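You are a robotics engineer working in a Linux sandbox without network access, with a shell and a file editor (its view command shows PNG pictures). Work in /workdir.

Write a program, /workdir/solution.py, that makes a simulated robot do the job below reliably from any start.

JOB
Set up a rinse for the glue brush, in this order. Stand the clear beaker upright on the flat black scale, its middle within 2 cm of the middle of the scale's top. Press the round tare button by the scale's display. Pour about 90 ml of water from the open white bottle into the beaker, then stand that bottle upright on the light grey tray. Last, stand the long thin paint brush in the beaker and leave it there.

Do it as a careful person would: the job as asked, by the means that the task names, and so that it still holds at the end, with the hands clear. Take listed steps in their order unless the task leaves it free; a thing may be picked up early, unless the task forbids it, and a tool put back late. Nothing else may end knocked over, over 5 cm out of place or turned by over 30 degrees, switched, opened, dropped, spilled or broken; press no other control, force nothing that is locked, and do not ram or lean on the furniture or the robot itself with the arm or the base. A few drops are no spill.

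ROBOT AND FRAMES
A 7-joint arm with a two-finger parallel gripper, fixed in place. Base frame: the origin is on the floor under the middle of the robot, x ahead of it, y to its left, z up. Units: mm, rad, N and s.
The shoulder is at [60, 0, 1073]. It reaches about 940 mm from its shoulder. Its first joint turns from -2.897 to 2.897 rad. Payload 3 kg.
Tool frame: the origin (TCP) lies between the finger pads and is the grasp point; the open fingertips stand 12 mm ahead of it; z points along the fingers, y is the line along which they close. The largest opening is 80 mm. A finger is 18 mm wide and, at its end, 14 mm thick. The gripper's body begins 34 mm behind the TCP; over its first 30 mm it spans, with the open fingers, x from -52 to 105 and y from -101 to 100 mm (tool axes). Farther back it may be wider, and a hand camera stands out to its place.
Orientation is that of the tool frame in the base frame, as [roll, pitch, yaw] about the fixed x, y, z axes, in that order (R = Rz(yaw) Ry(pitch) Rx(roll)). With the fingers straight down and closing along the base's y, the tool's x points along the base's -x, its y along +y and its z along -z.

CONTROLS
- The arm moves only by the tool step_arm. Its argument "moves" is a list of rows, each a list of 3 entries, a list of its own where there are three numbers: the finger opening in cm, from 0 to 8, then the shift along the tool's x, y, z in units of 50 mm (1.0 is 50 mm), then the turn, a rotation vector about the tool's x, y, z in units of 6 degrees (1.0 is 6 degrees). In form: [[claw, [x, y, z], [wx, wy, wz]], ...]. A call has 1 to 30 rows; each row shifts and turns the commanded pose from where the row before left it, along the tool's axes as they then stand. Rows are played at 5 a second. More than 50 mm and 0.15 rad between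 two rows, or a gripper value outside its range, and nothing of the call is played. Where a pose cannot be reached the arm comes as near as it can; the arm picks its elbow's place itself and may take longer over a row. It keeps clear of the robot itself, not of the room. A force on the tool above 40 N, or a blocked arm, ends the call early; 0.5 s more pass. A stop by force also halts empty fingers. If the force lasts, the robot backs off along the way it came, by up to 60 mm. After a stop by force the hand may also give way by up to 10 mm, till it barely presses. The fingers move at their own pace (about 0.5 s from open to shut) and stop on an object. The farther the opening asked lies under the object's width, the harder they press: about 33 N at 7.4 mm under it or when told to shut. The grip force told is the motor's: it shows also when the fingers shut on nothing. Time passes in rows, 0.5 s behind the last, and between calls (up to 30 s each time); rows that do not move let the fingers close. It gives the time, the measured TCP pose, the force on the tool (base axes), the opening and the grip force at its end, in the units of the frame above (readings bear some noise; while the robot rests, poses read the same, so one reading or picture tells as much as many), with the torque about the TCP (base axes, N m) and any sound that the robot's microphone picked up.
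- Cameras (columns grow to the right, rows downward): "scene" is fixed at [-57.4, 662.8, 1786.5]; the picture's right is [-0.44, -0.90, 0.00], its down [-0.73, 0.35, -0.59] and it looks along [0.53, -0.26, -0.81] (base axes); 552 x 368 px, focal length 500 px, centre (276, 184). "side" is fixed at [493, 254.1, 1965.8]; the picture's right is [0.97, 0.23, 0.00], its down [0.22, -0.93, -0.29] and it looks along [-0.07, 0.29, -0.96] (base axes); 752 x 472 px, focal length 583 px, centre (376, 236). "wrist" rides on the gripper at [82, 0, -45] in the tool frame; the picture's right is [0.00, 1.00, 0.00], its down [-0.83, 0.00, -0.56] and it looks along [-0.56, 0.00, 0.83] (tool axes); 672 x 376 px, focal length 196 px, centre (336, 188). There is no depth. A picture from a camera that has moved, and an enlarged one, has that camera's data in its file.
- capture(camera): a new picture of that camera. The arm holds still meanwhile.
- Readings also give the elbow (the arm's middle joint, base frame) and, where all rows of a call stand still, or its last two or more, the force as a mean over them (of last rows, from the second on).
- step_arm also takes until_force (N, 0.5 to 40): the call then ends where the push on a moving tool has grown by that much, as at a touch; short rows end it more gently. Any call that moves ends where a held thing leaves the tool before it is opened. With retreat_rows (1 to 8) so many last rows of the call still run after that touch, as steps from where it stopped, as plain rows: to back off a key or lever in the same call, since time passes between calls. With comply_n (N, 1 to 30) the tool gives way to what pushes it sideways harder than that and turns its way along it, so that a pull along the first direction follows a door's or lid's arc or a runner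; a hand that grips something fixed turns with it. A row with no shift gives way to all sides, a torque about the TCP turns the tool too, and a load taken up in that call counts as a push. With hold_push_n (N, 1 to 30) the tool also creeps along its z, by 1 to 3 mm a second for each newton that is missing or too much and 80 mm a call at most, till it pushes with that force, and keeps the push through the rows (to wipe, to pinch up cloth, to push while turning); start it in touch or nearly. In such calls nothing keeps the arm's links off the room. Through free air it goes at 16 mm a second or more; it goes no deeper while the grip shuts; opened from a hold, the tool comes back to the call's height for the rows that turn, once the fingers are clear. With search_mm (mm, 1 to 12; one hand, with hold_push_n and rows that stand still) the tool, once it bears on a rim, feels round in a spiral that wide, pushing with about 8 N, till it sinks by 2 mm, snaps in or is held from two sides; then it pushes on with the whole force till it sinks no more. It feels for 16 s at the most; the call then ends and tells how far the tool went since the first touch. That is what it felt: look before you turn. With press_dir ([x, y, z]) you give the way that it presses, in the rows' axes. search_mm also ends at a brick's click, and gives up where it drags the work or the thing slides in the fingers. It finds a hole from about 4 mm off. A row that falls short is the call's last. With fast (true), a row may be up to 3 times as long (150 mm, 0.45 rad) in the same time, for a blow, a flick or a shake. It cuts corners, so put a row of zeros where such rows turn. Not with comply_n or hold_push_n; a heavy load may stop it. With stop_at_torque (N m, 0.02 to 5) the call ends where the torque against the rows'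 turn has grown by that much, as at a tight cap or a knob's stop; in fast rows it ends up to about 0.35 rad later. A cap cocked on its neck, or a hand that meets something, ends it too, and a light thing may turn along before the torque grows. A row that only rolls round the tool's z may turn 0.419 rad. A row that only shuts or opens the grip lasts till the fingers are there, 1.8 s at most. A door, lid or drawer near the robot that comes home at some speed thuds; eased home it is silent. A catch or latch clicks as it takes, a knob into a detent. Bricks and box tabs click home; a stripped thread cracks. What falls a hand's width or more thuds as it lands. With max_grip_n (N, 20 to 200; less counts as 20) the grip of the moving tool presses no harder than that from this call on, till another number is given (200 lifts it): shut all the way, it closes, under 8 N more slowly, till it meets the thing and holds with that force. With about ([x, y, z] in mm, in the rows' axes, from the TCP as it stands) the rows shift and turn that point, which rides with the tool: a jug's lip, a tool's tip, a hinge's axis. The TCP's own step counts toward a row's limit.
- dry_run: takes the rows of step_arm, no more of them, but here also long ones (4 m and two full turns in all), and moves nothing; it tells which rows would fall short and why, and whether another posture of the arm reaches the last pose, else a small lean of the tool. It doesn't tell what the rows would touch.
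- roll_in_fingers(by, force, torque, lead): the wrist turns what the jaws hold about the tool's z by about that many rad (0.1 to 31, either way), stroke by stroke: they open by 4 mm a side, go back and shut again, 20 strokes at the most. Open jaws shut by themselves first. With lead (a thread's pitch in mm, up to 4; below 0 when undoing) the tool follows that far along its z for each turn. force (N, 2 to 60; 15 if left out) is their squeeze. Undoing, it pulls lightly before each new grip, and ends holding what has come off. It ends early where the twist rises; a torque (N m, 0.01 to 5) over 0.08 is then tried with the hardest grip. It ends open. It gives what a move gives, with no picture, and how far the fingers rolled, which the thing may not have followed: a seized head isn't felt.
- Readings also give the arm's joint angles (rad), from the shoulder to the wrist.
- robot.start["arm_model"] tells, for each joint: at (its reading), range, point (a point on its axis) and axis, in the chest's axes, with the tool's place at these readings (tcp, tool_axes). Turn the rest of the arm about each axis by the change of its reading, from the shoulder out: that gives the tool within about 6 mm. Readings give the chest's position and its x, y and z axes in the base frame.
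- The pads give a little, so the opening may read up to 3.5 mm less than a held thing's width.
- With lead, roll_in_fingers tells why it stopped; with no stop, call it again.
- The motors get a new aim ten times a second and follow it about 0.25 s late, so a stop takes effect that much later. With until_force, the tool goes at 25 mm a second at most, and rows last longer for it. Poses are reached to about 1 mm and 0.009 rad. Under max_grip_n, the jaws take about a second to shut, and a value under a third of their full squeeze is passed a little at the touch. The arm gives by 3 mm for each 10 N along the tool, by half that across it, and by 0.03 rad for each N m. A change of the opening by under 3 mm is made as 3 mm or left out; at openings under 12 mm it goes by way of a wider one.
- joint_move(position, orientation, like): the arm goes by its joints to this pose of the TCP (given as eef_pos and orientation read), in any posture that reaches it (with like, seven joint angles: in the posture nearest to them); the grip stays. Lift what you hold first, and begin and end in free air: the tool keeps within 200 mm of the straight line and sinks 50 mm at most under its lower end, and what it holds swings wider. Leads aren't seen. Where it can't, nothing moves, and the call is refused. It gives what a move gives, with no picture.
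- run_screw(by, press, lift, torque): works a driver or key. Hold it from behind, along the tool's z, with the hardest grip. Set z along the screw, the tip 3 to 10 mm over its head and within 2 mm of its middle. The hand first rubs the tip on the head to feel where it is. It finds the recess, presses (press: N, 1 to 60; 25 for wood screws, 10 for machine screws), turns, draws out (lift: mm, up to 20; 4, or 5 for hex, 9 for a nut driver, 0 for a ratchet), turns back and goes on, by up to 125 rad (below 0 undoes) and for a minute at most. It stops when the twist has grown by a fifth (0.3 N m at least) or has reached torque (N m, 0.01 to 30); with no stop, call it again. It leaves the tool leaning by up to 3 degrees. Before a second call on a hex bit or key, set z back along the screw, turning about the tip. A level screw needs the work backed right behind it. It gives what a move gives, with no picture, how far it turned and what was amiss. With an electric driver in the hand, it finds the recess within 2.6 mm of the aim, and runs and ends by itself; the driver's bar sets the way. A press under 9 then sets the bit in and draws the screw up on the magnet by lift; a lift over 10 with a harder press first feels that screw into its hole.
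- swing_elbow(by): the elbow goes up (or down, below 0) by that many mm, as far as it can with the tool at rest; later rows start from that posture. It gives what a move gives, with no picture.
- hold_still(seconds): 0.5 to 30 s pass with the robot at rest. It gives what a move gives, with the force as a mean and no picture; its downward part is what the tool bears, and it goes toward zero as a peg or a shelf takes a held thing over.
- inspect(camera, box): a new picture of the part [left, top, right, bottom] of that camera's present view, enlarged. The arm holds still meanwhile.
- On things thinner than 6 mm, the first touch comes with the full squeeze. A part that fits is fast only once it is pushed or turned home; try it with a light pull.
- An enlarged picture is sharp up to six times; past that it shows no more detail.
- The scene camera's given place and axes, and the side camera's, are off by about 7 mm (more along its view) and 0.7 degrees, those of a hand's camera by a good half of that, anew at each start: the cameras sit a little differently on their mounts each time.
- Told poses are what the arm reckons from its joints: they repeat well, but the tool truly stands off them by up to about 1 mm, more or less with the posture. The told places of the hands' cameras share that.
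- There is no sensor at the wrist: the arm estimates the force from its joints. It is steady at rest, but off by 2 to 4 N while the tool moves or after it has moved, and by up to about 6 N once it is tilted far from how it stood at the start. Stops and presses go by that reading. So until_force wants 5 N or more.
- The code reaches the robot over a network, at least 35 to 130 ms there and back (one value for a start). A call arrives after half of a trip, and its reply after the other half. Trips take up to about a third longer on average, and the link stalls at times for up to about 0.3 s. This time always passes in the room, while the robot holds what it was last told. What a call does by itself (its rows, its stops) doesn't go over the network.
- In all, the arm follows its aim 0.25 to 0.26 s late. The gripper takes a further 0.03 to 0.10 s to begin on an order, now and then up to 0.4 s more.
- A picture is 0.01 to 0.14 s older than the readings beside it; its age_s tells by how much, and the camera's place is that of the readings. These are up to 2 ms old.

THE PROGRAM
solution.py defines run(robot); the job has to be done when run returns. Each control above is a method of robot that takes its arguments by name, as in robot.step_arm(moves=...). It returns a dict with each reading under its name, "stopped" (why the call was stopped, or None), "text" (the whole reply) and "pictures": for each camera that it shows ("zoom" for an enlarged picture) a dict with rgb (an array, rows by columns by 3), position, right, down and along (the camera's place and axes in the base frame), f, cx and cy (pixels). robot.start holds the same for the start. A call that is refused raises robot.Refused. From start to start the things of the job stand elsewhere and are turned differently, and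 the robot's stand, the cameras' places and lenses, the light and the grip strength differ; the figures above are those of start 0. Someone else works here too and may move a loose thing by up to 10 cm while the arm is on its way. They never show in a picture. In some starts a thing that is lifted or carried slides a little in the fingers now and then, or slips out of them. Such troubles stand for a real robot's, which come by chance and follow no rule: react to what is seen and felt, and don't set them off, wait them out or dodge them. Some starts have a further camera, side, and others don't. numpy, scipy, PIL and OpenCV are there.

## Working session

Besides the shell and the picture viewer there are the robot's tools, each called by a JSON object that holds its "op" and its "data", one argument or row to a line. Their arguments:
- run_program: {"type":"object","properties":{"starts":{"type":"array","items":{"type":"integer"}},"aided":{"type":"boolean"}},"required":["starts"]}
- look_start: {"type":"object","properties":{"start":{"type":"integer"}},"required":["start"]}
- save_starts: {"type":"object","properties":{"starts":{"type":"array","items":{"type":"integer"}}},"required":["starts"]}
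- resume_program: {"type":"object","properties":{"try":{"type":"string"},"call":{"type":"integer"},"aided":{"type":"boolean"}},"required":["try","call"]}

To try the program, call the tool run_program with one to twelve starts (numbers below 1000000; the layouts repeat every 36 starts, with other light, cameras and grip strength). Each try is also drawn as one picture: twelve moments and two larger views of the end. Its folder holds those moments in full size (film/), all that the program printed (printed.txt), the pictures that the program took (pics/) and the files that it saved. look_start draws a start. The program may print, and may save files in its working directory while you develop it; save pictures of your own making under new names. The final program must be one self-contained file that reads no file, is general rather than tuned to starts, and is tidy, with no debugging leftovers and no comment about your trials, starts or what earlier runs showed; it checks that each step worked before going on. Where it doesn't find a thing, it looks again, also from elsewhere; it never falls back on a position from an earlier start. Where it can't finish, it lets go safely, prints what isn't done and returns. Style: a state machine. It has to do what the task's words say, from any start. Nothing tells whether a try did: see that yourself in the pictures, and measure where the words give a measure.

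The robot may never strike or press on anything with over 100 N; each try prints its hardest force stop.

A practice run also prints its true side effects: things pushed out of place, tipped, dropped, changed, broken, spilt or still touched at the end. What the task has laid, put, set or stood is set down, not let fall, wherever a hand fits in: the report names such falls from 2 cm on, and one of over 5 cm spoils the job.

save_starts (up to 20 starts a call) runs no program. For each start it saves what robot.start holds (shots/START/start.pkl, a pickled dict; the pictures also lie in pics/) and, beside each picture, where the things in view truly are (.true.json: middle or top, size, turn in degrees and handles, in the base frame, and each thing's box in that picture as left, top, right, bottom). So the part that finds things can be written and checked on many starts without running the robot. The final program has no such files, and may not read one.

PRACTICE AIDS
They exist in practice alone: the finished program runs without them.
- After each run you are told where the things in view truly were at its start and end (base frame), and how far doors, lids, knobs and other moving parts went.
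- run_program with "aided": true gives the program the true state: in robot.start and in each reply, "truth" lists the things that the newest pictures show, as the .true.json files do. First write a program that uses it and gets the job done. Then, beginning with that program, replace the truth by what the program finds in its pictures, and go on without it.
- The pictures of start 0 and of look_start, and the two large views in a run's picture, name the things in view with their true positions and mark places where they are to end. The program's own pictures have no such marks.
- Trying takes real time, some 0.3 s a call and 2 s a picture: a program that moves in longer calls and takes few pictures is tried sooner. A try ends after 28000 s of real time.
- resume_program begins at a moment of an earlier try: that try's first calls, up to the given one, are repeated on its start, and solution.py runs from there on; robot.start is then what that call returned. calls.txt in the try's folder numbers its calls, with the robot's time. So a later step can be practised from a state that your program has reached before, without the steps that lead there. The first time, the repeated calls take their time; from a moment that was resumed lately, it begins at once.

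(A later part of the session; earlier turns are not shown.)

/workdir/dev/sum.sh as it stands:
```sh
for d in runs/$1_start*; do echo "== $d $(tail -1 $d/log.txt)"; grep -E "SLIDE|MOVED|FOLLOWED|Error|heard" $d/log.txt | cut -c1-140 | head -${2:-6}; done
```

{"op": "run_program", "data": {
  "starts": [12,15,16,19,20,23,24,26],
  "aided": true
}}

```text
start 12: the program ran to its end; ended at 287 s after 286 calls; force stops 0; side effects: none; picture: runs/022_start12/film.png
truly, at the start (base frame, mm): beaker middle [470.0, 553.0, 938.0], turned -53.0 degrees; bench scale middle [708.0, 359.0, 909.0], turned -24.0 degrees; bench scale tare button middle [723.0, 258.0, 919.0], slid to -0.0 (shut 0.0, open 2.0); rinse water bottle middle [441.0, 327.0, 974.0], turned 89.0 degrees; parts tray middle [401.0, 479.0, 905.0], turned 142.0 degrees; small paint brush middle [279.0, 455.0, 905.0], turned -48.0 degrees; red emergency stop button middle [391.0, 667.0, 965.0], slid to 0.0 (shut 0.0, open 6.0)
truly, at the end (base frame, mm): beaker middle [709.0, 357.0, 956.0], turned -82.0 degrees; bench scale middle [708.0, 359.0, 909.0], turned -24.0 degrees; bench scale tare button middle [723.0, 258.0, 919.0], slid to -0.0 (shut 0.0, open 2.0); rinse water bottle middle [400.0, 477.0, 981.0], turned 109.0 degrees; parts tray middle [401.0, 479.0, 905.0], turned 142.0 degrees; small paint brush middle [691.0, 388.0, 1018.0], turned -58.0 degrees; lid middle [622.0, 127.0, 908.0], turned -45.0 degrees; purple start button middle [693.0, 608.0, 1015.0], slid to -0.0 (shut 0.0, open 3.0); cure time dial middle [629.0, 672.0, 1019.0], turned to 0.0 degrees (shut 0.0, open 110.0)
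truly, parts that move: bench scale tare button slides from 0 (shut) to 2 (open) mm: -0 at the start, -0 to 1.4 on the way, -0 at the end; red emergency stop button slides from 0 (shut) to 6 (open) mm: 0 at the start, 0 to 0 on the way, 0 at the end; purple start button slides from 0 (shut) to 3 (open) mm: -0 at the start, -0 to -0 on the way, -0 at the end; cure time dial turns from 0 (shut) to 110 (open) degrees: 0 at the start, 0 to 0 on the way, 0 at the end; main switch turns from 0 (shut) to 90 (open) degrees: 90 at the start, 90 to 90 on the way, 90 at the end; curing drawer slides from 0 (shut) to 115 (open) mm: 0 at the start, 0 to 0 on the way, 0 at the end; conveyor switch turns from 0 (shut) to 70 (open) degrees: 0 at the start, 0 to 0 on the way, 0 at the end; blue reset button slides from 0 (shut) to 3 (open) mm: -0 at the start, -0 to -0 on the way, -0 at the end
poured 91.0 g
all done

start 15: the program ran to its end; ended at 306 s after 288 calls; force stops 0; side effects: none; picture: runs/022_start15/film.png
truly, at the start (base frame, mm): beaker middle [424.0, 261.0, 938.0], turned 80.0 degrees; bench scale middle [626.0, 328.0, 909.0], turned -19.0 degrees; bench scale tare button middle [651.0, 229.0, 919.0], slid to -0.0 (shut 0.0, open 2.0); rinse water bottle middle [484.0, 151.0, 974.0], turned -137.0 degrees; parts tray middle [271.0, 428.0, 905.0], turned -111.0 degrees; small paint brush middle [153.0, 571.0, 905.0], turned 64.0 degrees; red emergency stop button middle [285.0, 631.0, 965.0], slid to 0.0 (shut 0.0, open 6.0); blue reset button middle [232.0, 692.0, 950.0], slid to -0.0 (shut 0.0, open 3.0)
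truly, at the end (base frame, mm): beaker middle [629.0, 326.0, 956.0], turned 120.0 degrees; bench scale middle [626.0, 328.0, 909.0], turned -19.0 degrees; bench scale tare button middle [651.0, 229.0, 919.0], slid to -0.0 (shut 0.0, open 2.0); rinse water bottle middle [265.0, 429.0, 981.0], turned 135.0 degrees; parts tray middle [271.0, 428.0, 905.0], turned -111.0 degrees; small paint brush middle [618.0, 360.0, 1018.0], turned -69.0 degrees; purple start button middle [587.0, 573.0, 1015.0], slid to -0.0 (shut 0.0, open 3.0); lid middle [516.0, 92.0, 908.0], turned -45.0 degrees; cure time dial middle [523.0, 636.0, 1019.0], turned to 0.0 degrees (shut 0.0, open 110.0); curing drawer middle [548.0, 598.0, 927.0], slid to 0.0 (shut 0.0, open 115.0)
truly, parts that move: bench scale tare button slides from 0 (shut) to 2 (open) mm: -0 at the start, -0 to 1.5 on the way, -0 at the end; red emergency stop button slides from 0 (shut) to 6 (open) mm: 0 at the start, 0 to 0 on the way, 0 at the end; blue reset button slides from 0 (shut) to 3 (open) mm: -0 at the start, -0 to -0 on the way, -0 at the end; purple start button slides from 0 (shut) to 3 (open) mm: -0 at the start, -0 to -0 on the way, -0 at the end; cure time dial turns from 0 (shut) to 110 (open) degrees: 0 at the start, 0 to 0 on the way, 0 at the end; curing drawer slides from 0 (shut) to 115 (open) mm: 0 at the start, 0 to 0 on the way, 0 at the end; main switch turns from 0 (shut) to 90 (open) degrees: 90 at the start, 90 to 90 on the way, 90 at the end; conveyor switch turns from 0 (shut) to 70 (open) degrees: 0 at the start, 0 to 0 on the way, 0 at the end
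poured 92.8 g
all done

start 16: the program ran to its end; ended at 316 s after 309 calls; force stops 0; side effects: none; picture: runs/022_start16/film.png
truly, at the start (base frame, mm): beaker middle [441.0, 468.0, 938.0], turned 1.0 degrees; bench scale middle [672.0, 371.0, 909.0], turned -4.0 degrees; bench scale tare button middle [721.0, 281.0, 919.0], slid to -0.0 (shut 0.0, open 2.0); rinse water bottle middle [350.0, 343.0, 974.0], turned 13.0 degrees; parts tray middle [166.0, 612.0, 905.0], turned -61.0 degrees; small paint brush middle [268.0, 484.0, 905.0], turned -165.0 degrees; red emergency stop button middle [320.0, 667.0, 965.0], slid to 0.0 (shut 0.0, open 6.0)
truly, at the end (base frame, mm): beaker middle [673.0, 371.0, 956.0], turned 20.0 degrees; bench scale middle [672.0, 371.0, 909.0], turned -3.0 degrees; bench scale tare button middle [721.0, 281.0, 919.0], slid to -0.0 (shut 0.0, open 2.0); rinse water bottle middle [168.0, 611.0, 981.0], turned -107.0 degrees; parts tray middle [166.0, 612.0, 905.0], turned -61.0 degrees; small paint brush middle [690.0, 340.0, 1018.0], turned 120.0 degrees; lid middle [552.0, 127.0, 908.0], turned -45.0 degrees; purple start button middle [622.0, 608.0, 1015.0], slid to -0.0 (shut 0.0, open 3.0); cure time dial middle [559.0, 672.0, 1019.0], turned to 0.0 degrees (shut 0.0, open 110.0); curing drawer middle [584.0, 633.0, 927.0], slid to 0.0 (shut 0.0, open 115.0)
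truly, parts that move: bench scale tare button slides from 0 (shut) to 2 (open) mm: -0 at the start, -0 to 1.4 on the way, -0 at the end; red emergency stop button slides from 0 (shut) to 6 (open) mm: 0 at the start, 0 to 0 on the way, 0 at the end; purple start button slides from 0 (shut) to 3 (open) mm: -0 at the start, -0 to -0 on the way, -0 at the end; cure time dial turns from 0 (shut) to 110 (open) degrees: 0 at the start, 0 to 0 on the way, 0 at the end; curing drawer slides from 0 (shut) to 115 (open) mm: 0 at the start, 0 to 0 on the way, 0 at the end; main switch turns from 0 (shut) to 90 (open) degrees: 90 at the start, 90 to 90 on the way, 90 at the end; blue reset button slides from 0 (shut) to 3 (open) mm: -0 at the start, -0 to -0 on the way, -0 at the end; conveyor switch turns from 0 (shut) to 70 (open) degrees: 0 at the start, 0 to 0 on the way, 0 at the end
take_beaker: the beaker isn't where it was
poured 91.1 g
all done

start 19: the program ran to its end; ended at 349 s after 322 calls; force stops 1, the hardest at 40 N; side effects: none; picture: runs/022_start19/film.png
truly, at the start (base frame, mm): beaker middle [464.0, 504.0, 938.0], turned 22.0 degrees; bench scale middle [662.0, 317.0, 909.0], turned -32.0 degrees; bench scale tare button middle [663.0, 215.0, 919.0], slid to -0.0 (shut 0.0, open 2.0); rinse water bottle middle [364.0, 190.0, 974.0], turned 3.0 degrees; parts tray middle [215.0, 537.0, 905.0], turned 83.0 degrees; small paint brush middle [247.0, 370.0, 905.0], turned -160.0 degrees; red emergency stop button middle [285.0, 632.0, 965.0], slid to 0.0 (shut 0.0, open 6.0)
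truly, at the end (base frame, mm): beaker middle [663.0, 313.0, 956.0], turned -18.0 degrees; bench scale middle [662.0, 317.0, 909.0], turned -32.0 degrees; bench scale tare button middle [663.0, 215.0, 919.0], slid to -0.0 (shut 0.0, open 2.0); rinse water bottle middle [214.0, 539.0, 981.0], turned 55.0 degrees; parts tray middle [215.0, 537.0, 905.0], turned 83.0 degrees; small paint brush middle [657.0, 348.0, 1018.0], turned -80.0 degrees; lid middle [516.0, 92.0, 908.0], turned -45.0 degrees; purple start button middle [587.0, 573.0, 1015.0], slid to -0.0 (shut 0.0, open 3.0); cure time dial middle [523.0, 637.0, 1019.0], turned to 0.0 degrees (shut 0.0, open 110.0); curing drawer middle [548.0, 598.0, 927.0], slid to 0.0 (shut 0.0, open 115.0)
truly, parts that move: bench scale tare button slides from 0 (shut) to 2 (open) mm: -0 at the start, -0 to 1.5 on the way, -0 at the end; red emergency stop button slides from 0 (shut) to 6 (open) mm: 0 at the start, 0 to 0 on the way, 0 at the end; purple start button slides from 0 (shut) to 3 (open) mm: -0 at the start, -0 to -0 on the way, -0 at the end; cure time dial turns from 0 (shut) to 110 (open) degrees: 0 at the start, 0 to 0 on the way, 0 at the end; curing drawer slides from 0 (shut) to 115 (open) mm: 0 at the start, 0 to 0 on the way, 0 at the end; main switch turns from 0 (shut) to 90 (open) degrees: 90 at the start, 90 to 90 on the way, 90 at the end; conveyor switch turns from 0 (shut) to 70 (open) degrees: 0 at the start, 0 to 0 on the way, 0 at the end; blue reset button slides from 0 (shut) to 3 (open) mm: -0 at the start, -0 to -0 on the way, -0 at the end
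pour: the arm stopped short (stopped in row 1: the held thing left the tool; the commanded pose is now the measured one)
poured 90.4 g
take_brush: the brush isn't where it was
all done

start 20: the program ran to its end; ended at 268 s after 258 calls; force stops 0; side effects: none; picture: runs/022_start20/film.png
truly, at the start (base frame, mm): beaker middle [541.0, 432.0, 938.0], turned -118.0 degrees; bench scale middle [718.0, 348.0, 909.0], turned -67.0 degrees; bench scale tare button middle [661.0, 264.0, 919.0], slid to -0.0 (shut 0.0, open 2.0); rinse water bottle middle [539.0, 212.0, 974.0], turned -162.0 degrees; parts tray middle [415.0, 487.0, 905.0], turned -105.0 degrees; small paint brush middle [224.0, 434.0, 905.0], turned 119.0 degrees
truly, at the end (base frame, mm): beaker middle [720.0, 348.0, 956.0], turned -147.0 degrees; bench scale middle [718.0, 348.0, 909.0], turned -67.0 degrees; bench scale tare button middle [661.0, 264.0, 919.0], slid to -0.0 (shut 0.0, open 2.0); rinse water bottle middle [416.0, 486.0, 981.0], turned -126.0 degrees; parts tray middle [415.0, 487.0, 905.0], turned -105.0 degrees; small paint brush middle [737.0, 316.0, 1018.0], turned 119.0 degrees; lid middle [587.0, 92.0, 908.0], turned -45.0 degrees; purple start button middle [657.0, 573.0, 1015.0], slid to -0.0 (shut 0.0, open 3.0); cure time dial middle [594.0, 637.0, 1019.0], turned to 0.0 degrees (shut 0.0, open 110.0); curing drawer middle [619.0, 598.0, 927.0], slid to 0.0 (shut 0.0, open 115.0)
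truly, parts that move: bench scale tare button slides from 0 (shut) to 2 (open) mm: -0 at the start, -0 to 1.5 on the way, -0 at the end; purple start button slides from 0 (shut) to 3 (open) mm: -0 at the start, -0 to -0 on the way, -0 at the end; cure time dial turns from 0 (shut) to 110 (open) degrees: 0 at the start, 0 to 0 on the way, 0 at the end; curing drawer slides from 0 (shut) to 115 (open) mm: 0 at the start, 0 to 0 on the way, 0 at the end; red emergency stop button slides from 0 (shut) to 6 (open) mm: 0 at the start, 0 to 0 on the way, 0 at the end; main switch turns from 0 (shut) to 90 (open) degrees: 90 at the start, 90 to 90 on the way, 90 at the end; blue reset button slides from 0 (shut) to 3 (open) mm: -0 at the start, -0 to -0 on the way, -0 at the end; conveyor switch turns from 0 (shut) to 70 (open) degrees: 0 at the start, 0 to 0 on the way, 0 at the end
poured 90.9 g
all done

start 23: the program ran to its end; ended at 353 s after 354 calls; force stops 0; side effects: none; picture: runs/022_start23/film.png
truly, at the start (base frame, mm): beaker middle [440.0, 581.0, 938.0], turned -71.0 degrees; bench scale middle [764.0, 255.0, 909.0], turned -50.0 degrees; bench scale tare button middle [734.0, 157.0, 919.0], slid to -0.0 (shut 0.0, open 2.0); rinse water bottle middle [426.0, 263.0, 974.0], turned 44.0 degrees; parts tray middle [237.0, 658.0, 905.0], turned 15.0 degrees; small paint brush middle [339.0, 469.0, 905.0], turned -42.0 degrees
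truly, at the end (base frame, mm): beaker middle [766.0, 251.0, 956.0], turned -101.0 degrees; bench scale middle [764.0, 255.0, 909.0], turned -50.0 degrees; bench scale tare button middle [734.0, 157.0, 919.0], slid to -0.0 (shut 0.0, open 2.0); rinse water bottle middle [237.0, 659.0, 981.0], turned 63.0 degrees; parts tray middle [237.0, 658.0, 905.0], turned 15.0 degrees; small paint brush middle [753.0, 284.0, 1018.0], turned -71.0 degrees; lid middle [622.0, 128.0, 908.0], turned -45.0 degrees
truly, parts that move: bench scale tare button slides from 0 (shut) to 2 (open) mm: -0 at the start, -0 to 1.5 on the way, -0 at the end; purple start button slides from 0 (shut) to 3 (open) mm: -0 at the start, -0 to -0 on the way, -0 at the end; cure time dial turns from 0 (shut) to 110 (open) degrees: 0 at the start, 0 to 0 on the way, 0 at the end; red emergency stop button slides from 0 (shut) to 6 (open) mm: 0 at the start, 0 to 0 on the way, 0 at the end; curing drawer slides from 0 (shut) to 115 (open) mm: 0 at the start, 0 to 0 on the way, 0 at the end; main switch turns from 0 (shut) to 90 (open) degrees: 90 at the start, 90 to 90 on the way, 90 at the end; blue reset button slides from 0 (shut) to 3 (open) mm: -0 at the start, -0 to -0 on the way, -0 at the end; conveyor switch turns from 0 (shut) to 70 (open) degrees: 0 at the start, 0 to 0 on the way, 0 at the end
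take_beaker: the beaker isn't where it was
poured 90.4 g
all done

start 24: the program ran to its end; ended at 489 s after 412 calls; force stops 0; side effects: none; picture: runs/022_start24/film.png
truly, at the start (base frame, mm): beaker middle [414.0, 406.0, 938.0], turned 112.0 degrees; bench scale middle [615.0, 366.0, 909.0], turned -61.0 degrees; bench scale tare button middle [567.0, 276.0, 919.0], slid to -0.0 (shut 0.0, open 2.0); rinse water bottle middle [321.0, 474.0, 974.0], turned 54.0 degrees; parts tray middle [228.0, 625.0, 905.0], turned 161.0 degrees; small paint brush middle [13.0, 663.0, 905.0], turned 127.0 degrees; lid middle [516.0, 163.0, 908.0], turned -45.0 degrees
truly, at the end (base frame, mm): beaker middle [616.0, 364.0, 956.0], turned 121.0 degrees; bench scale middle [615.0, 366.0, 909.0], turned -61.0 degrees; bench scale tare button middle [567.0, 276.0, 919.0], slid to -0.0 (shut 0.0, open 2.0); rinse water bottle middle [222.0, 622.0, 980.0], turned -116.0 degrees; parts tray middle [228.0, 625.0, 905.0], turned 161.0 degrees; small paint brush middle [547.0, 511.0, 914.0], turned -62.0 degrees; lid middle [516.0, 163.0, 908.0], turned -45.0 degrees; purple start button middle [587.0, 643.0, 1015.0], slid to -0.0 (shut 0.0, open 3.0); cure time dial middle [523.0, 707.0, 1019.0], turned to 0.0 degrees (shut 0.0, open 110.0); curing drawer middle [548.0, 668.0, 927.0], slid to 0.0 (shut 0.0, open 115.0)
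truly, parts that move: bench scale tare button slides from 0 (shut) to 2 (open) mm: -0 at the start, -0 to 1.5 on the way, -0 at the end; purple start button slides from 0 (shut) to 3 (open) mm: -0 at the start, -0 to -0 on the way, -0 at the end; cure time dial turns from 0 (shut) to 110 (open) degrees: 0 at the start, 0 to 0 on the way, 0 at the end; curing drawer slides from 0 (shut) to 115 (open) mm: 0 at the start, 0 to 0 on the way, 0 at the end; red emergency stop button slides from 0 (shut) to 6 (open) mm: 0 at the start, 0 to 0 on the way, 0 at the end; main switch turns from 0 (shut) to 90 (open) degrees: 90 at the start, 90 to 90 on the way, 90 at the end; conveyor switch turns from 0 (shut) to 70 (open) degrees: 0 at the start, 0 to 0 on the way, 0 at the end; blue reset button slides from 0 (shut) to 3 (open) mm: -0 at the start, -0 to -0 on the way, -0 at the end
pour: the bottle has slipped
poured 92.0 g
place_brush: the arm stopped short (stopped in row 3: the held thing left the tool; the commanded pose is now the measured one)
recover: the hand can't get a view from above
take_brush: there is no clear way to take the brush
take_brush: there is no clear way to take the brush
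take_brush: there is no clear way to take the brush
take_brush: there is no clear way to take the brush
take_brush: there is no clear way to take the brush
take_brush: there is no clear way to take the brush
not done: the brush in the beaker

start 26: the program ran to its end; ended at 280 s after 269 calls; force stops 0; side effects: none; picture: runs/022_start26/film.png
truly, at the start (base frame, mm): beaker middle [539.0, 522.0, 938.0], turned -135.0 degrees; bench scale middle [668.0, 336.0, 909.0], turned -50.0 degrees; bench scale tare button middle [638.0, 238.0, 919.0], slid to -0.0 (shut 0.0, open 2.0); rinse water bottle middle [445.0, 277.0, 974.0], turned 36.0 degrees; parts tray middle [205.0, 706.0, 905.0], turned 139.0 degrees; small paint brush middle [334.0, 476.0, 905.0], turned 174.0 degrees; lid middle [587.0, 163.0, 908.0], turned -45.0 degrees
truly, at the end (base frame, mm): beaker middle [666.0, 341.0, 956.0], turned -154.0 degrees; bench scale middle [668.0, 336.0, 909.0], turned -50.0 degrees; bench scale tare button middle [638.0, 238.0, 919.0], slid to -0.0 (shut 0.0, open 2.0); rinse water bottle middle [204.0, 706.0, 981.0], turned 102.0 degrees; parts tray middle [205.0, 706.0, 905.0], turned 139.0 degrees; small paint brush middle [685.0, 310.0, 1018.0], turned 122.0 degrees; lid middle [587.0, 163.0, 908.0], turned -45.0 degrees; purple start button middle [658.0, 643.0, 1015.0], slid to -0.0 (shut 0.0, open 3.0)
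truly, parts that move: bench scale tare button slides from 0 (shut) to 2 (open) mm: -0 at the start, -0 to 1.5 on the way, -0 at the end; purple start button slides from 0 (shut) to 3 (open) mm: -0 at the start, -0 to -0 on the way, -0 at the end; cure time dial turns from 0 (shut) to 110 (open) degrees: 0 at the start, 0 to 0 on the way, 0 at the end; red emergency stop button slides from 0 (shut) to 6 (open) mm: 0 at the start, 0 to 0 on the way, 0 at the end; curing drawer slides from 0 (shut) to 115 (open) mm: 0 at the start, 0 to 0 on the way, 0 at the end; main switch turns from 0 (shut) to 90 (open) degrees: 90 at the start, 90 to 90 on the way, 90 at the end; blue reset button slides from 0 (shut) to 3 (open) mm: -0 at the start, -0 to -0 on the way, -0 at the end; conveyor switch turns from 0 (shut) to 70 (open) degrees: 0 at the start, 0 to 0 on the way, 0 at the end
poured 90.6 g
all done
```

```bash
cd /workdir; ls; wc -l src/*.py; sh dev/sum.sh 022 | cut -c1-220
```

```text
dev
pics
runs
shots
solution.py
src
start0
tt.py
  123 src/a_head.py
   80 src/b_things.py
  203 src/c_plan.py
   73 src/d_hand.py
  151 src/e1_view.py
  228 src/e2_match.py
   45 src/e3_display.py
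   43 src/e4_eye.py
  154 src/f_ways.py
  137 src/g1_things.py
  182 src/g2_worker.py
  233 src/g3_job.py
 1652 total
== runs/022_start12 [286 287s] END cpu 52
[59 97s] heard: click
== runs/022_start15 [288 306s] END cpu 55
[55 96s] heard: click
[179 189s] TRUE SLIDE bottle [2.4 0.5 2.3] total [2.4 0.5 2.3] tilt 45 z 1009.0 w 57.4
[183 195s] TRUE SLIDE bottle [-6.  -0.4  3.4] total [-3.5  0.1  5.7] tilt 3 z 1006.0 w 57.6
[217 239s] TRUTH MOVED brush [153.0, 571.0, 905.0] 64.0 -> [156.0, 570.0, 905.0] 65.0 tilt 8
[234 251s] TRUE SLIDE brush [-1.3  0.2  3. ] total [-1.3  0.2  3. ] tilt 9 z 1083.0 w 6.1
== runs/022_start16 [309 316s] END cpu 55
[76 122s] heard: click
== runs/022_start19 [322 349s] END cpu 63
[63 101s] heard: click
[79 123s] TRUE SLIDE bottle [-12.9   1.4  -0.1] total [-12.9   1.4  -0.1] tilt 7 z 976.0 w 41.5
[81 126s] TRUE SLIDE bottle [-3.  -0.4 -0.3] total [-15.9   1.   -0.4] tilt 5 z 975.0 w 38.8
[122 174s] TRUE SLIDE bottle [ 1.6 -1.4 -0.9] total [ 1.6 -1.4 -0.9] tilt 50 z 1013.0 w 58.3
[199 218s] TRUE SLIDE bottle [-1.5 -0.1  2.6] total [ 0.1 -1.5  1.7] tilt 1 z 1012.0 w 57.7
[282 307s] TRUE SLIDE brush [-2.7 -0.2  0.3] total [-2.7 -0.2  0.3] tilt 2 z 1062.0 w 6.5
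== runs/022_start20 [258 268s] END cpu 48
[55 94s] heard: click
== runs/022_start23 [351 352s] END cpu 60
[86 130s] heard: click
[331 325s] TRUTH MOVED beaker [765.0, 255.0, 956.0] -101.0 -> [766.0, 250.0, 956.0] -101.0 tilt 0
== runs/022_start24 [403 489s] END cpu 100
[55 92s] heard: click
[72 116s] TRUE SLIDE bottle [-2.5 -0.2  1.2] total [-2.5 -0.2  1.2] tilt 0 z 974.0 w 41.3
[107 156s] TRUE SLIDE bottle [-2.2 -0.2  1.2] total [-2.2 -0.2  1.2] tilt 0 z 1010.0 w 59.7
[226 246s] TRUE SLIDE brush [-84.9   0.9  96.3] total [-84.9   0.9  96.3] tilt 3 z 907.0 w 0.0
[228 249s] TRUE SLIDE brush [-17.8   0.8  37.7] total [-102.7    1.7  134. ] tilt 0 z 905.0 w 0.0
[327 382s] TRUTH MOVED beaker [615.0, 367.0, 956.0] 122.0 -> [616.0, 364.0, 956.0] 121.0 tilt 0
== runs/022_start26 [269 279s] END cpu 46
[57 94s] heard: click
[239 241s] TRUE SLIDE brush [2.3 0.3 1.9] total [2.3 0.3 1.9] tilt 68 z 1131.0 w 6.5
[248 250s] TRUTH MOVED beaker [668.0, 336.0, 956.0] -153.0 -> [666.0, 340.0, 956.0] -154.0 tilt 0
```

```bash
cd /workdir; cat src/a_head.py src/b_things.py src/c_plan.py
```

```text
"""Set up a rinse for the glue brush.

A state machine stands the beaker on the scale, tares it, pours 90 ml from the
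bottle by the scale's display, stands the bottle on the tray and leans the brush
in the beaker.  Things are found by matching their outlines in the hand camera's
pictures; every motion is first played through on a model of the arm and bench.

Units are mm, rad, N and g.  Poses are 4 x 4 matrices in the base frame, often in
batches.  A thing's frame lies in the middle of its foot, with z up.
"""
from collections import Counter, defaultdict
from contextlib import suppress
from dataclasses import dataclass, replace
from functools import cached_property, partial
from itertools import combinations

import cv2
import numpy as np
from numpy.linalg import inv
from scipy import fft
from scipy.optimize import least_squares
from scipy.spatial.distance import cdist
from scipy.spatial.transform import Rotation

deg = np.radians
X, Y, Z = np.eye(3)

BENCH_Z = 900.0
WANTED_GRAMS = 90.0
OPEN, SHUT = 80.0, 0.0
FAR = 500.0


class Trouble(Exception):
    """A step didn't work out."""


# ------------------------------------------------------------------ geometry

def shift(offset):
    """Poses that only shift."""
    offset = np.asarray(offset, float)
    pose = np.zeros(offset.shape[:-1] + (4, 4)) + np.eye(4)
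    pose[..., :3, 3] = offset
    return pose


def spin(vector):
    """Poses that only turn, by these rotation vectors."""
    vector = np.asarray(vector, float)
    pose = shift(np.zeros(vector.shape))
    matrices = Rotation.from_rotvec(vector.reshape(-1, 3)).as_matrix()
    pose[..., :3, :3] = matrices.reshape(vector.shape + (3,))
    return pose


def turn(axis, angle):
    return spin(np.multiply.outer(angle, axis))


def slide(axis, length):
    return shift(np.multiply.outer(length, axis))


def raised(poses, mm):
    return slide(Z, mm) @ poses


def backed(poses, mm):
    return poses @ slide(Z, -np.asarray(mm))


def place_of(pose):
    return pose[..., :3, 3]


def yaw_of(pose):
    return np.arctan2(pose[..., 1, 0], pose[..., 0, 0])


def tilt_of(pose):
    return np.arccos(np.clip(pose[..., 2, 2], -1, 1))


def apply(pose, points):
    """Points (M x 3) of the pose's own frame, in the frame that it is given in."""
    return np.asarray(points, float) @ np.swapaxes(pose[..., :3, :3], -1, -2) + pose[..., None, :3, 3]


def rotation_between(start, end):
    """The rotation vector, in start's axes, that leads to end."""
    relative = np.swapaxes(start[..., :3, :3], -1, -2) @ end[..., :3, :3]
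    return Rotation.from_matrix(relative.reshape(-1, 3, 3)).as_rotvec().reshape(relative.shape[:-1])


def between(start, end, mm, rad):
    """Poses on the straight way from start to end, in steps no longer than given."""
    way, vector = place_of(end) - place_of(start), rotation_between(start, end)
    count = int(np.ceil(max(1.0, length(way).max() / mm, length(vector).max() / rad)))
    return [shift(way * k / count) @ start @ spin(vector * k / count) for k in range(1, count + 1)]


def length(vectors):
    return np.linalg.norm(vectors, axis=-1)


def unit(vectors):
    return vectors / np.maximum(length(vectors), 1e-9)[..., None]


def grid(*ranges):
    """All combinations of the values, as one flat array for each range."""
    return [axis.ravel() for axis in np.meshgrid(*ranges, indexing="ij")]


def turns(stop, step):
    return deg(np.arange(0, stop, step))


def hand_axes(heading, tilt):
    """The tool with its camera on the side of heading, and its fingers tilted that way from straight down."""
    return turn(Z, heading) @ turn(Y, -np.asarray(tilt)) @ turn(X, np.pi)


# ------------------------------------------------------- what the things are like

BEAKER_HEIGHT, BEAKER_RADIUS = 75.0, 27.5
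BOTTLE_HEIGHT, NECK_RADIUS = 148.0, 12.0
BRUSH_HALF, BRUSH_AXIS = 112.5, 5.0
SCALE_TOP, TRAY_FLOOR = 18.0, 7.0
COLUMN_RADIUS = 130.0
BENCH_FRONT, BENCH_END = -297.0, 664.0    # its edges, along its own y and x
TARE_BUTTON = np.array([55.0, -86.0, 21.0])
DISPLAY_MIDDLE, DISPLAY_HALF = np.array([0.0, -86.0, 18.3]), np.array([30.0, 12.0])

# The opening that takes a thing, and its width between the fingers.
OPENINGS = {"beaker": 76.0, "bottle": OPEN, "brush": 40.0}
WIDTHS = {"beaker": 58.0, "bottle": 58.0, "brush": 6.0}

# The beaker on its side, seen from the spot under its middle.
ON_ITS_SIDE = shift([-BEAKER_HEIGHT / 2, 0, BEAKER_RADIUS]) @ turn(Y, deg(88))

# Upright prisms to keep clear of: x, y, half length, half width, rounding, top.
# The bench's frame lies under the stop button of its control panel.
SOLIDS = {
    "beaker": [(0, 0, 0, 0, 30, 75)],
    "bottle": [(0, 0, 0, 0, 30, 115), (0, 0, 0, 0, 17, 148)],
    "scale": [(0, 0, 67, 92, 18, 19)],
    "tray": [(0, 0, 64, 39, 4, 11)],
    "brush": [(0, 0, 108, 0, 5, 10)],
    "bench": [(-107, 55, 154, 85, 0, 46), (-109, 60, 120, 0, 18, 63), (-155, 5, 76, 0, 12, 54),
              (0, 0, 0, 0, 19, 71), (212, 206, 96, 86, 0, 111), (212, 172, 45, 0, 18, 128),
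              (212, 118, 80, 6, 0, 58), (211, 100, 31, 12, 8, 49),
              (-40, 265, 140, 55, 0, 115), (546, -218, 0, 0, 17, 17),
              (150, 600, 600, 260, 0, 260), (-700, 350, 410, 330, 0, 330)],
}

FLAT, ROUND = ("scale", "tray", "brush"), ("beaker", "bottle")

# Balls that stand for a thing while it is held: x, y, z, radius.
FOOT_RING = [(np.cos(a), np.sin(a)) for a in deg(np.arange(0, 360, 45))]
BALLS = {
    "beaker": np.array([(22 * c, 22 * s, z, 7) for c, s in FOOT_RING for z in (7, 68)] + [(0, 0, 37, 29)]),
    "bottle": np.array([(23 * c, 23 * s, 7, 7) for c, s in FOOT_RING]
                       + [(0, 0, z, 30) for z in (30, 50, 70, 85, 97)]
                       + [(0, 0, 114, 20), (0, 0, 130, 15.5), (0, 0, 141, 13.5)]),
    "brush": np.array([(x, 0, BRUSH_AXIS, 5) for x in np.linspace(-108, 108, 13)]),
}

HAND_BALLS = np.array(
    [(0, y, z, 21) for y in np.linspace(-80, 80, 7) for z in (-55, -92)]
    + [(x, y, -40, 6) for x in (-14, 14) for y in np.linspace(-94, 94, 9)]
    + [(-40, y, z, 14) for y in (-6, 6) for z in (-55, -70)]
    + [(90, 0, -68, 25), (55, 0, -86, 10), (0, 0, -138, 47), (-50, -50, -130, 27), (0, 85, -115, 20)])


def finger_balls(opening):
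    return np.array([(x, side * (opening / 2 + y), z, radius) for side in (-1, 1)
                     for x, y, z, radius in ((-3, 7, 5, 7.5), (3, 7, 5, 7.5), (0, 9, -8, 9), (0, 17, -24, 11))])


def moved_balls(pose, balls):
    centres = apply(pose, balls[:, :3])
    return np.concatenate([centres, np.broadcast_to(balls[:, 3:], centres.shape[:-1] + (1,))], -1)


def lowest(balls):
    return (balls[..., 2] - balls[..., 3]).min(-1)


def gap_to_solids(balls, poses):
    """The least distance from each set of balls (N x M x 4) to the solids of the named things."""
    balls = balls.astype(np.float32)
    gap = np.full(len(balls), FAR)
    for name, pose in poses.items():
        local = apply(inv(pose), balls[..., :3]).astype(np.float32)
        for x, y, half_x, half_y, rounding, top in SOLIDS[name]:
            aside = np.hypot(np.maximum(abs(local[..., 0] - x) - half_x, 0),
                             np.maximum(abs(local[..., 1] - y) - half_y, 0)) - rounding
            distance = np.hypot(np.maximum(aside, 0), np.maximum(local[..., 2] - top, 0))
            gap = np.minimum(gap, (distance - balls[..., 3]).min(1))
    return gap


# ---------------------------------------------------------------- planning

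class Arm:
    """The arm's kinematics, for batches of postures."""

    def __init__(self, start):
        model = start["arm_model"]
        chest = shift(start["chest position"])
        chest[:3, :3] = np.transpose(start["chest axes"])
        self.at = np.array(model["at"])
        self.low, self.high = np.transpose(model["range"])
        self.points = apply(chest, model["point"])
        self.axes = unit(np.array(model["axis"]) @ chest[:3, :3].T)
        self.crosses = [np.cross(np.eye(3), axis) for axis in self.axes]
        self.tool = shift(model["tcp"])
        self.tool[:3, :3] = Rotation.from_matrix(np.transpose(model["tool_axes"])).as_matrix()
        self.tool = chest @ self.tool
        self.shoulder = self.points[0]

    def forward(self, joints):
        """The tool's poses, and a point and the axis of each joint."""
        frame = shift(np.zeros((len(joints), 3)))
        points, axes = [], []
        for point, axis, cross, angle in zip(self.points, self.axes, self.crosses, (joints - self.at).T):
            points.append(frame[:, :3, :3] @ point + place_of(frame))
            axes.append(frame[:, :3, :3] @ axis)
            angle = angle[:, None, None]
            frame[:, :3, :3] = frame[:, :3, :3] @ (np.eye(3) + np.sin(angle) * cross
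                                                   + (1 - np.cos(angle)) * (cross @ cross))
            frame[:, :3, 3] = points[-1] - frame[:, :3, :3] @ point
        return frame @ self.tool, np.stack(points, 1), np.stack(axes, 1)

    def approach(self, joints, goals, rounds):
        """Steps to the goals by the least joint motion, as the arm itself does; also tells the miss."""
        for _ in range(rounds):
            tool, points, axes = self.forward(joints)
            miss = np.concatenate([(place_of(goals) - place_of(tool)) / 300,
                                   (tool[:, :3, :3] @ rotation_between(tool, goals)[..., None])[..., 0]], 1)
            effect = np.concatenate([np.cross(axes, place_of(tool)[:, None] - points) / 300, axes], 2)
            normal = np.swapaxes(effect, 1, 2) @ effect + 4e-4 * np.eye(6)
            step = (effect @ np.linalg.solve(normal, miss[..., None]))[..., 0]
            step /= np.maximum(abs(step).max(1, keepdims=True) / 0.5, 1)
            joints = np.clip(joints + step, self.low, self.high)
        return joints, length(miss)

    def postures(self, goals, near):
        """Elbow-up postures that reach the goals, with the number of the goal that each reaches."""
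        swing, forearm, wrist = grid((-0.7, 0.0, 0.7), (-1.6, 0.0, 1.6), (-2.6, 0.6))
        seeds = np.stack([swing, 0.3 + 0 * swing, -swing, 1.8 + 0 * swing, forearm, 1 + 0 * swing, wrist], 1)
        which = np.repeat(np.arange(len(goals)), len(seeds) + 1)
        joints = np.tile(np.vstack([seeds, near]), (len(goals), 1))
        offset = place_of(goals)[which] - self.shoulder
        fresh = np.arange(len(joints)) % (len(seeds) + 1) < len(seeds)
        joints[fresh, 0] += np.arctan2(offset[fresh, 1], offset[fresh, 0])
        joints, miss = self.approach(joints, goals[which], 22)
        elbow = self.forward(joints)[1][:, 3]
        good = (miss < 2e-3) & (elbow[:, 2] > self.shoulder[2] + 60) & (self.room(joints) > 0.1)
        _, first = np.unique(np.c_[which, np.round(joints[:, 4:] / 0.5)][good], axis=0, return_index=True)
        return joints[good][first], which[good][first]

    def room(self, joints):
        """How far the tightest joint is from the end of its range."""
        return np.minimum(joints - self.low, self.high - joints).min(-1)

    def balls(self, joints):
        """The tool's poses, and balls that stand for the forearm, the wrist and the hand."""
        tool, points, axes = self.forward(joints)
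        elbow, wrist, across, out = points[:, 3], points[:, 5], axes[:, 5], tool[:, :3, 2]
        head = place_of(tool) - 207 * out
        centres = [elbow, wrist - 240 * axes[:, 4], wrist - 140 * axes[:, 4] + 70 * across,
                   wrist + 60 * across, wrist, (wrist + head) / 2, head + 10 * out, head - 38 * out]
        radii = np.broadcast_to([[70], [65], [45], [62], [58], [50], [50], [50]], (len(joints), 8, 1))
        links = np.concatenate([np.stack(centres, 1), radii], 2)
        return tool, np.concatenate([links, moved_balls(tool, HAND_BALLS)], 1)


@dataclass
class Leg:
    """What the hand does on one leg of a route."""
    opening: float
    target: str = ""        # the thing that is handled: no obstacle at all
    carried: bool = False
    touches: tuple = ()     # what the fingers and the carried thing may touch

    def touching(self, *names):
        return replace(self, touches=names)


class Planner:
    """Knows the arm and the places of all things, and tells how near the one comes to the others."""

    def __init__(self, arm, places):
        self.arm, self.places = arm, places

    def gap(self, tools, body, leg, grips=None):
        """The least clearance of the body's balls, the fingers and what they carry; flat things need less of it."""
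        tip = moved_balls(tools, finger_balls(leg.opening))
        if leg.carried:
            tip = np.concatenate([tip, moved_balls(tools @ grips, BALLS[leg.target])], 1)
        others = {name: pose for name, pose in self.places.items() if name != leg.target}
        near = {name: gap_to_solids(tip, {name: pose}) for name, pose in others.items()}
        near["top"] = lowest(tip) - BENCH_Z
        gaps = [gap_to_solids(body, others), lowest(body) - BENCH_Z]
        for name in near.keys() - set(leg.touches):
            gaps.append(near[name] + 25 * (near[name] > 7) * (name in ("top", *FLAT)))
        outer = np.concatenate([body[:, -len(HAND_BALLS):], tip], 1)
        gaps.append((length(outer[..., :2] - self.arm.shoulder[:2]) - outer[..., 3]).min(1) - COLUMN_RADIUS)
        return np.min(gaps, 0)

    def from_here(self, joints, pose, grip):
        """The one route that is where the arm is."""
        return Routes(self, joints[None], joints[None], pose[None, None], grip[None], np.full(1, FAR), np.zeros(1))

    def from_anywhere(self, goals, joints):
        """Routes that begin at the goals in any posture, with the number of each one's goal."""
        postures, which = self.arm.postures(goals, joints)
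        if not len(which):
            raise Trouble("the place is out of reach")
        way = postures - joints
        gap = np.min([self.gap(*self.arm.balls(joints + share * way), Leg(OPEN))
                      for share in np.linspace(0.2, 1, 5)], 0)
        effort = 0.3 * abs(way).max(1) + 0.08 * abs(way).sum(1)
        return Routes(self, postures, postures, goals[which, None], goals[which], gap - 15, effort), which


@dataclass
class Routes:
    """A batch of motions through their waypoints, played on the model, with what each one costs."""
    planner: Planner
    first: np.ndarray       # the joints at the first waypoint
    joints: np.ndarray      # and at the last
    poses: np.ndarray
    grips: np.ndarray       # the carried thing's pose in the tool's frame
    gap: np.ndarray         # the least clearance on the way
    effort: np.ndarray

    def __len__(self):
        return len(self.joints)

    def __getitem__(self, which):
        return Routes(self.planner, self.first[which], self.joints[which], self.poses[which],
                      self.grips[which], self.gap[which], self.effort[which])

    @property
    def last(self):
        return self.poses[:, -1]

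    @property
    def places(self):
        """The carried thing's poses at the waypoints."""
        return self.poses @ self.grips[:, None]

    @property
    def cost(self):
        tightness = 40 / np.maximum(self.gap, 1) + 0.02 * np.maximum(40 - self.gap, 0)
        return np.where(self.gap > 1, self.effort + tightness, np.inf)

    def best(self, count=1):
        order = np.argsort(self.cost)[:count]
        order = order[np.isfinite(self.cost[order])]
        if not len(order):
            raise Trouble("no clear way was found")
        return self[order]

    def fork(self, *ranges):
        """A copy of each route for each combination of the values, and the values of each copy."""
        which, *values = grid(np.arange(len(self)), *ranges)
        return self[which], *values

    def charged(self, effort):
        return replace(self, effort=self.effort + effort)

    def to(self, goals, leg):
        """The routes, led on straight to the goals."""
        arm = self.planner.arm
        joints, gap, effort = self.joints.copy(), self.gap.copy(), self.effort.copy()
        steps = between(self.last, goals, 30, 0.2)
        for poses in steps:
            live = np.isfinite(effort) & (gap > 1)
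            if not live.any():
                break
            reached, miss = arm.approach(joints[live], poses[live], 3)
            stride, room = abs(reached - joints[live]).max(1), arm.room(reached)
            strain = 8 * np.maximum(0.35 - room, 0) ** 2 + 2 * np.maximum(0.8 - reached[:, 3], 0)
            fails = (miss > 0.01) | (stride > 0.45) | (room < 0.05)
            effort[live] += np.where(fails, np.inf, 0.25 * stride + strain / len(steps))
            gap[live] = np.minimum(gap[live], self.planner.gap(*arm.balls(reached), leg, self.grips[live]))
            joints[live] = reached
        poses = np.concatenate([self.poses, steps[-1][:, None]], 1)
        return replace(self, joints=joints, poses=poses, gap=gap, effort=effort)

    def carry(self, places, leg):
        """The routes, led on so that the carried thing goes through these poses."""
        routes = self
        for place in places:
            routes = routes.to(place @ inv(self.grips), leg)
        return routes

    def lift(self, heights, leg):
        """The routes, led straight up till all of the carried thing is at these heights or higher."""
        foot = lowest(moved_balls(self.places[:, -1], BALLS[leg.target]))
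        return self.to(raised(self.last, np.maximum(heights - foot, 0)), leg.touching("top", *SOLIDS))
```

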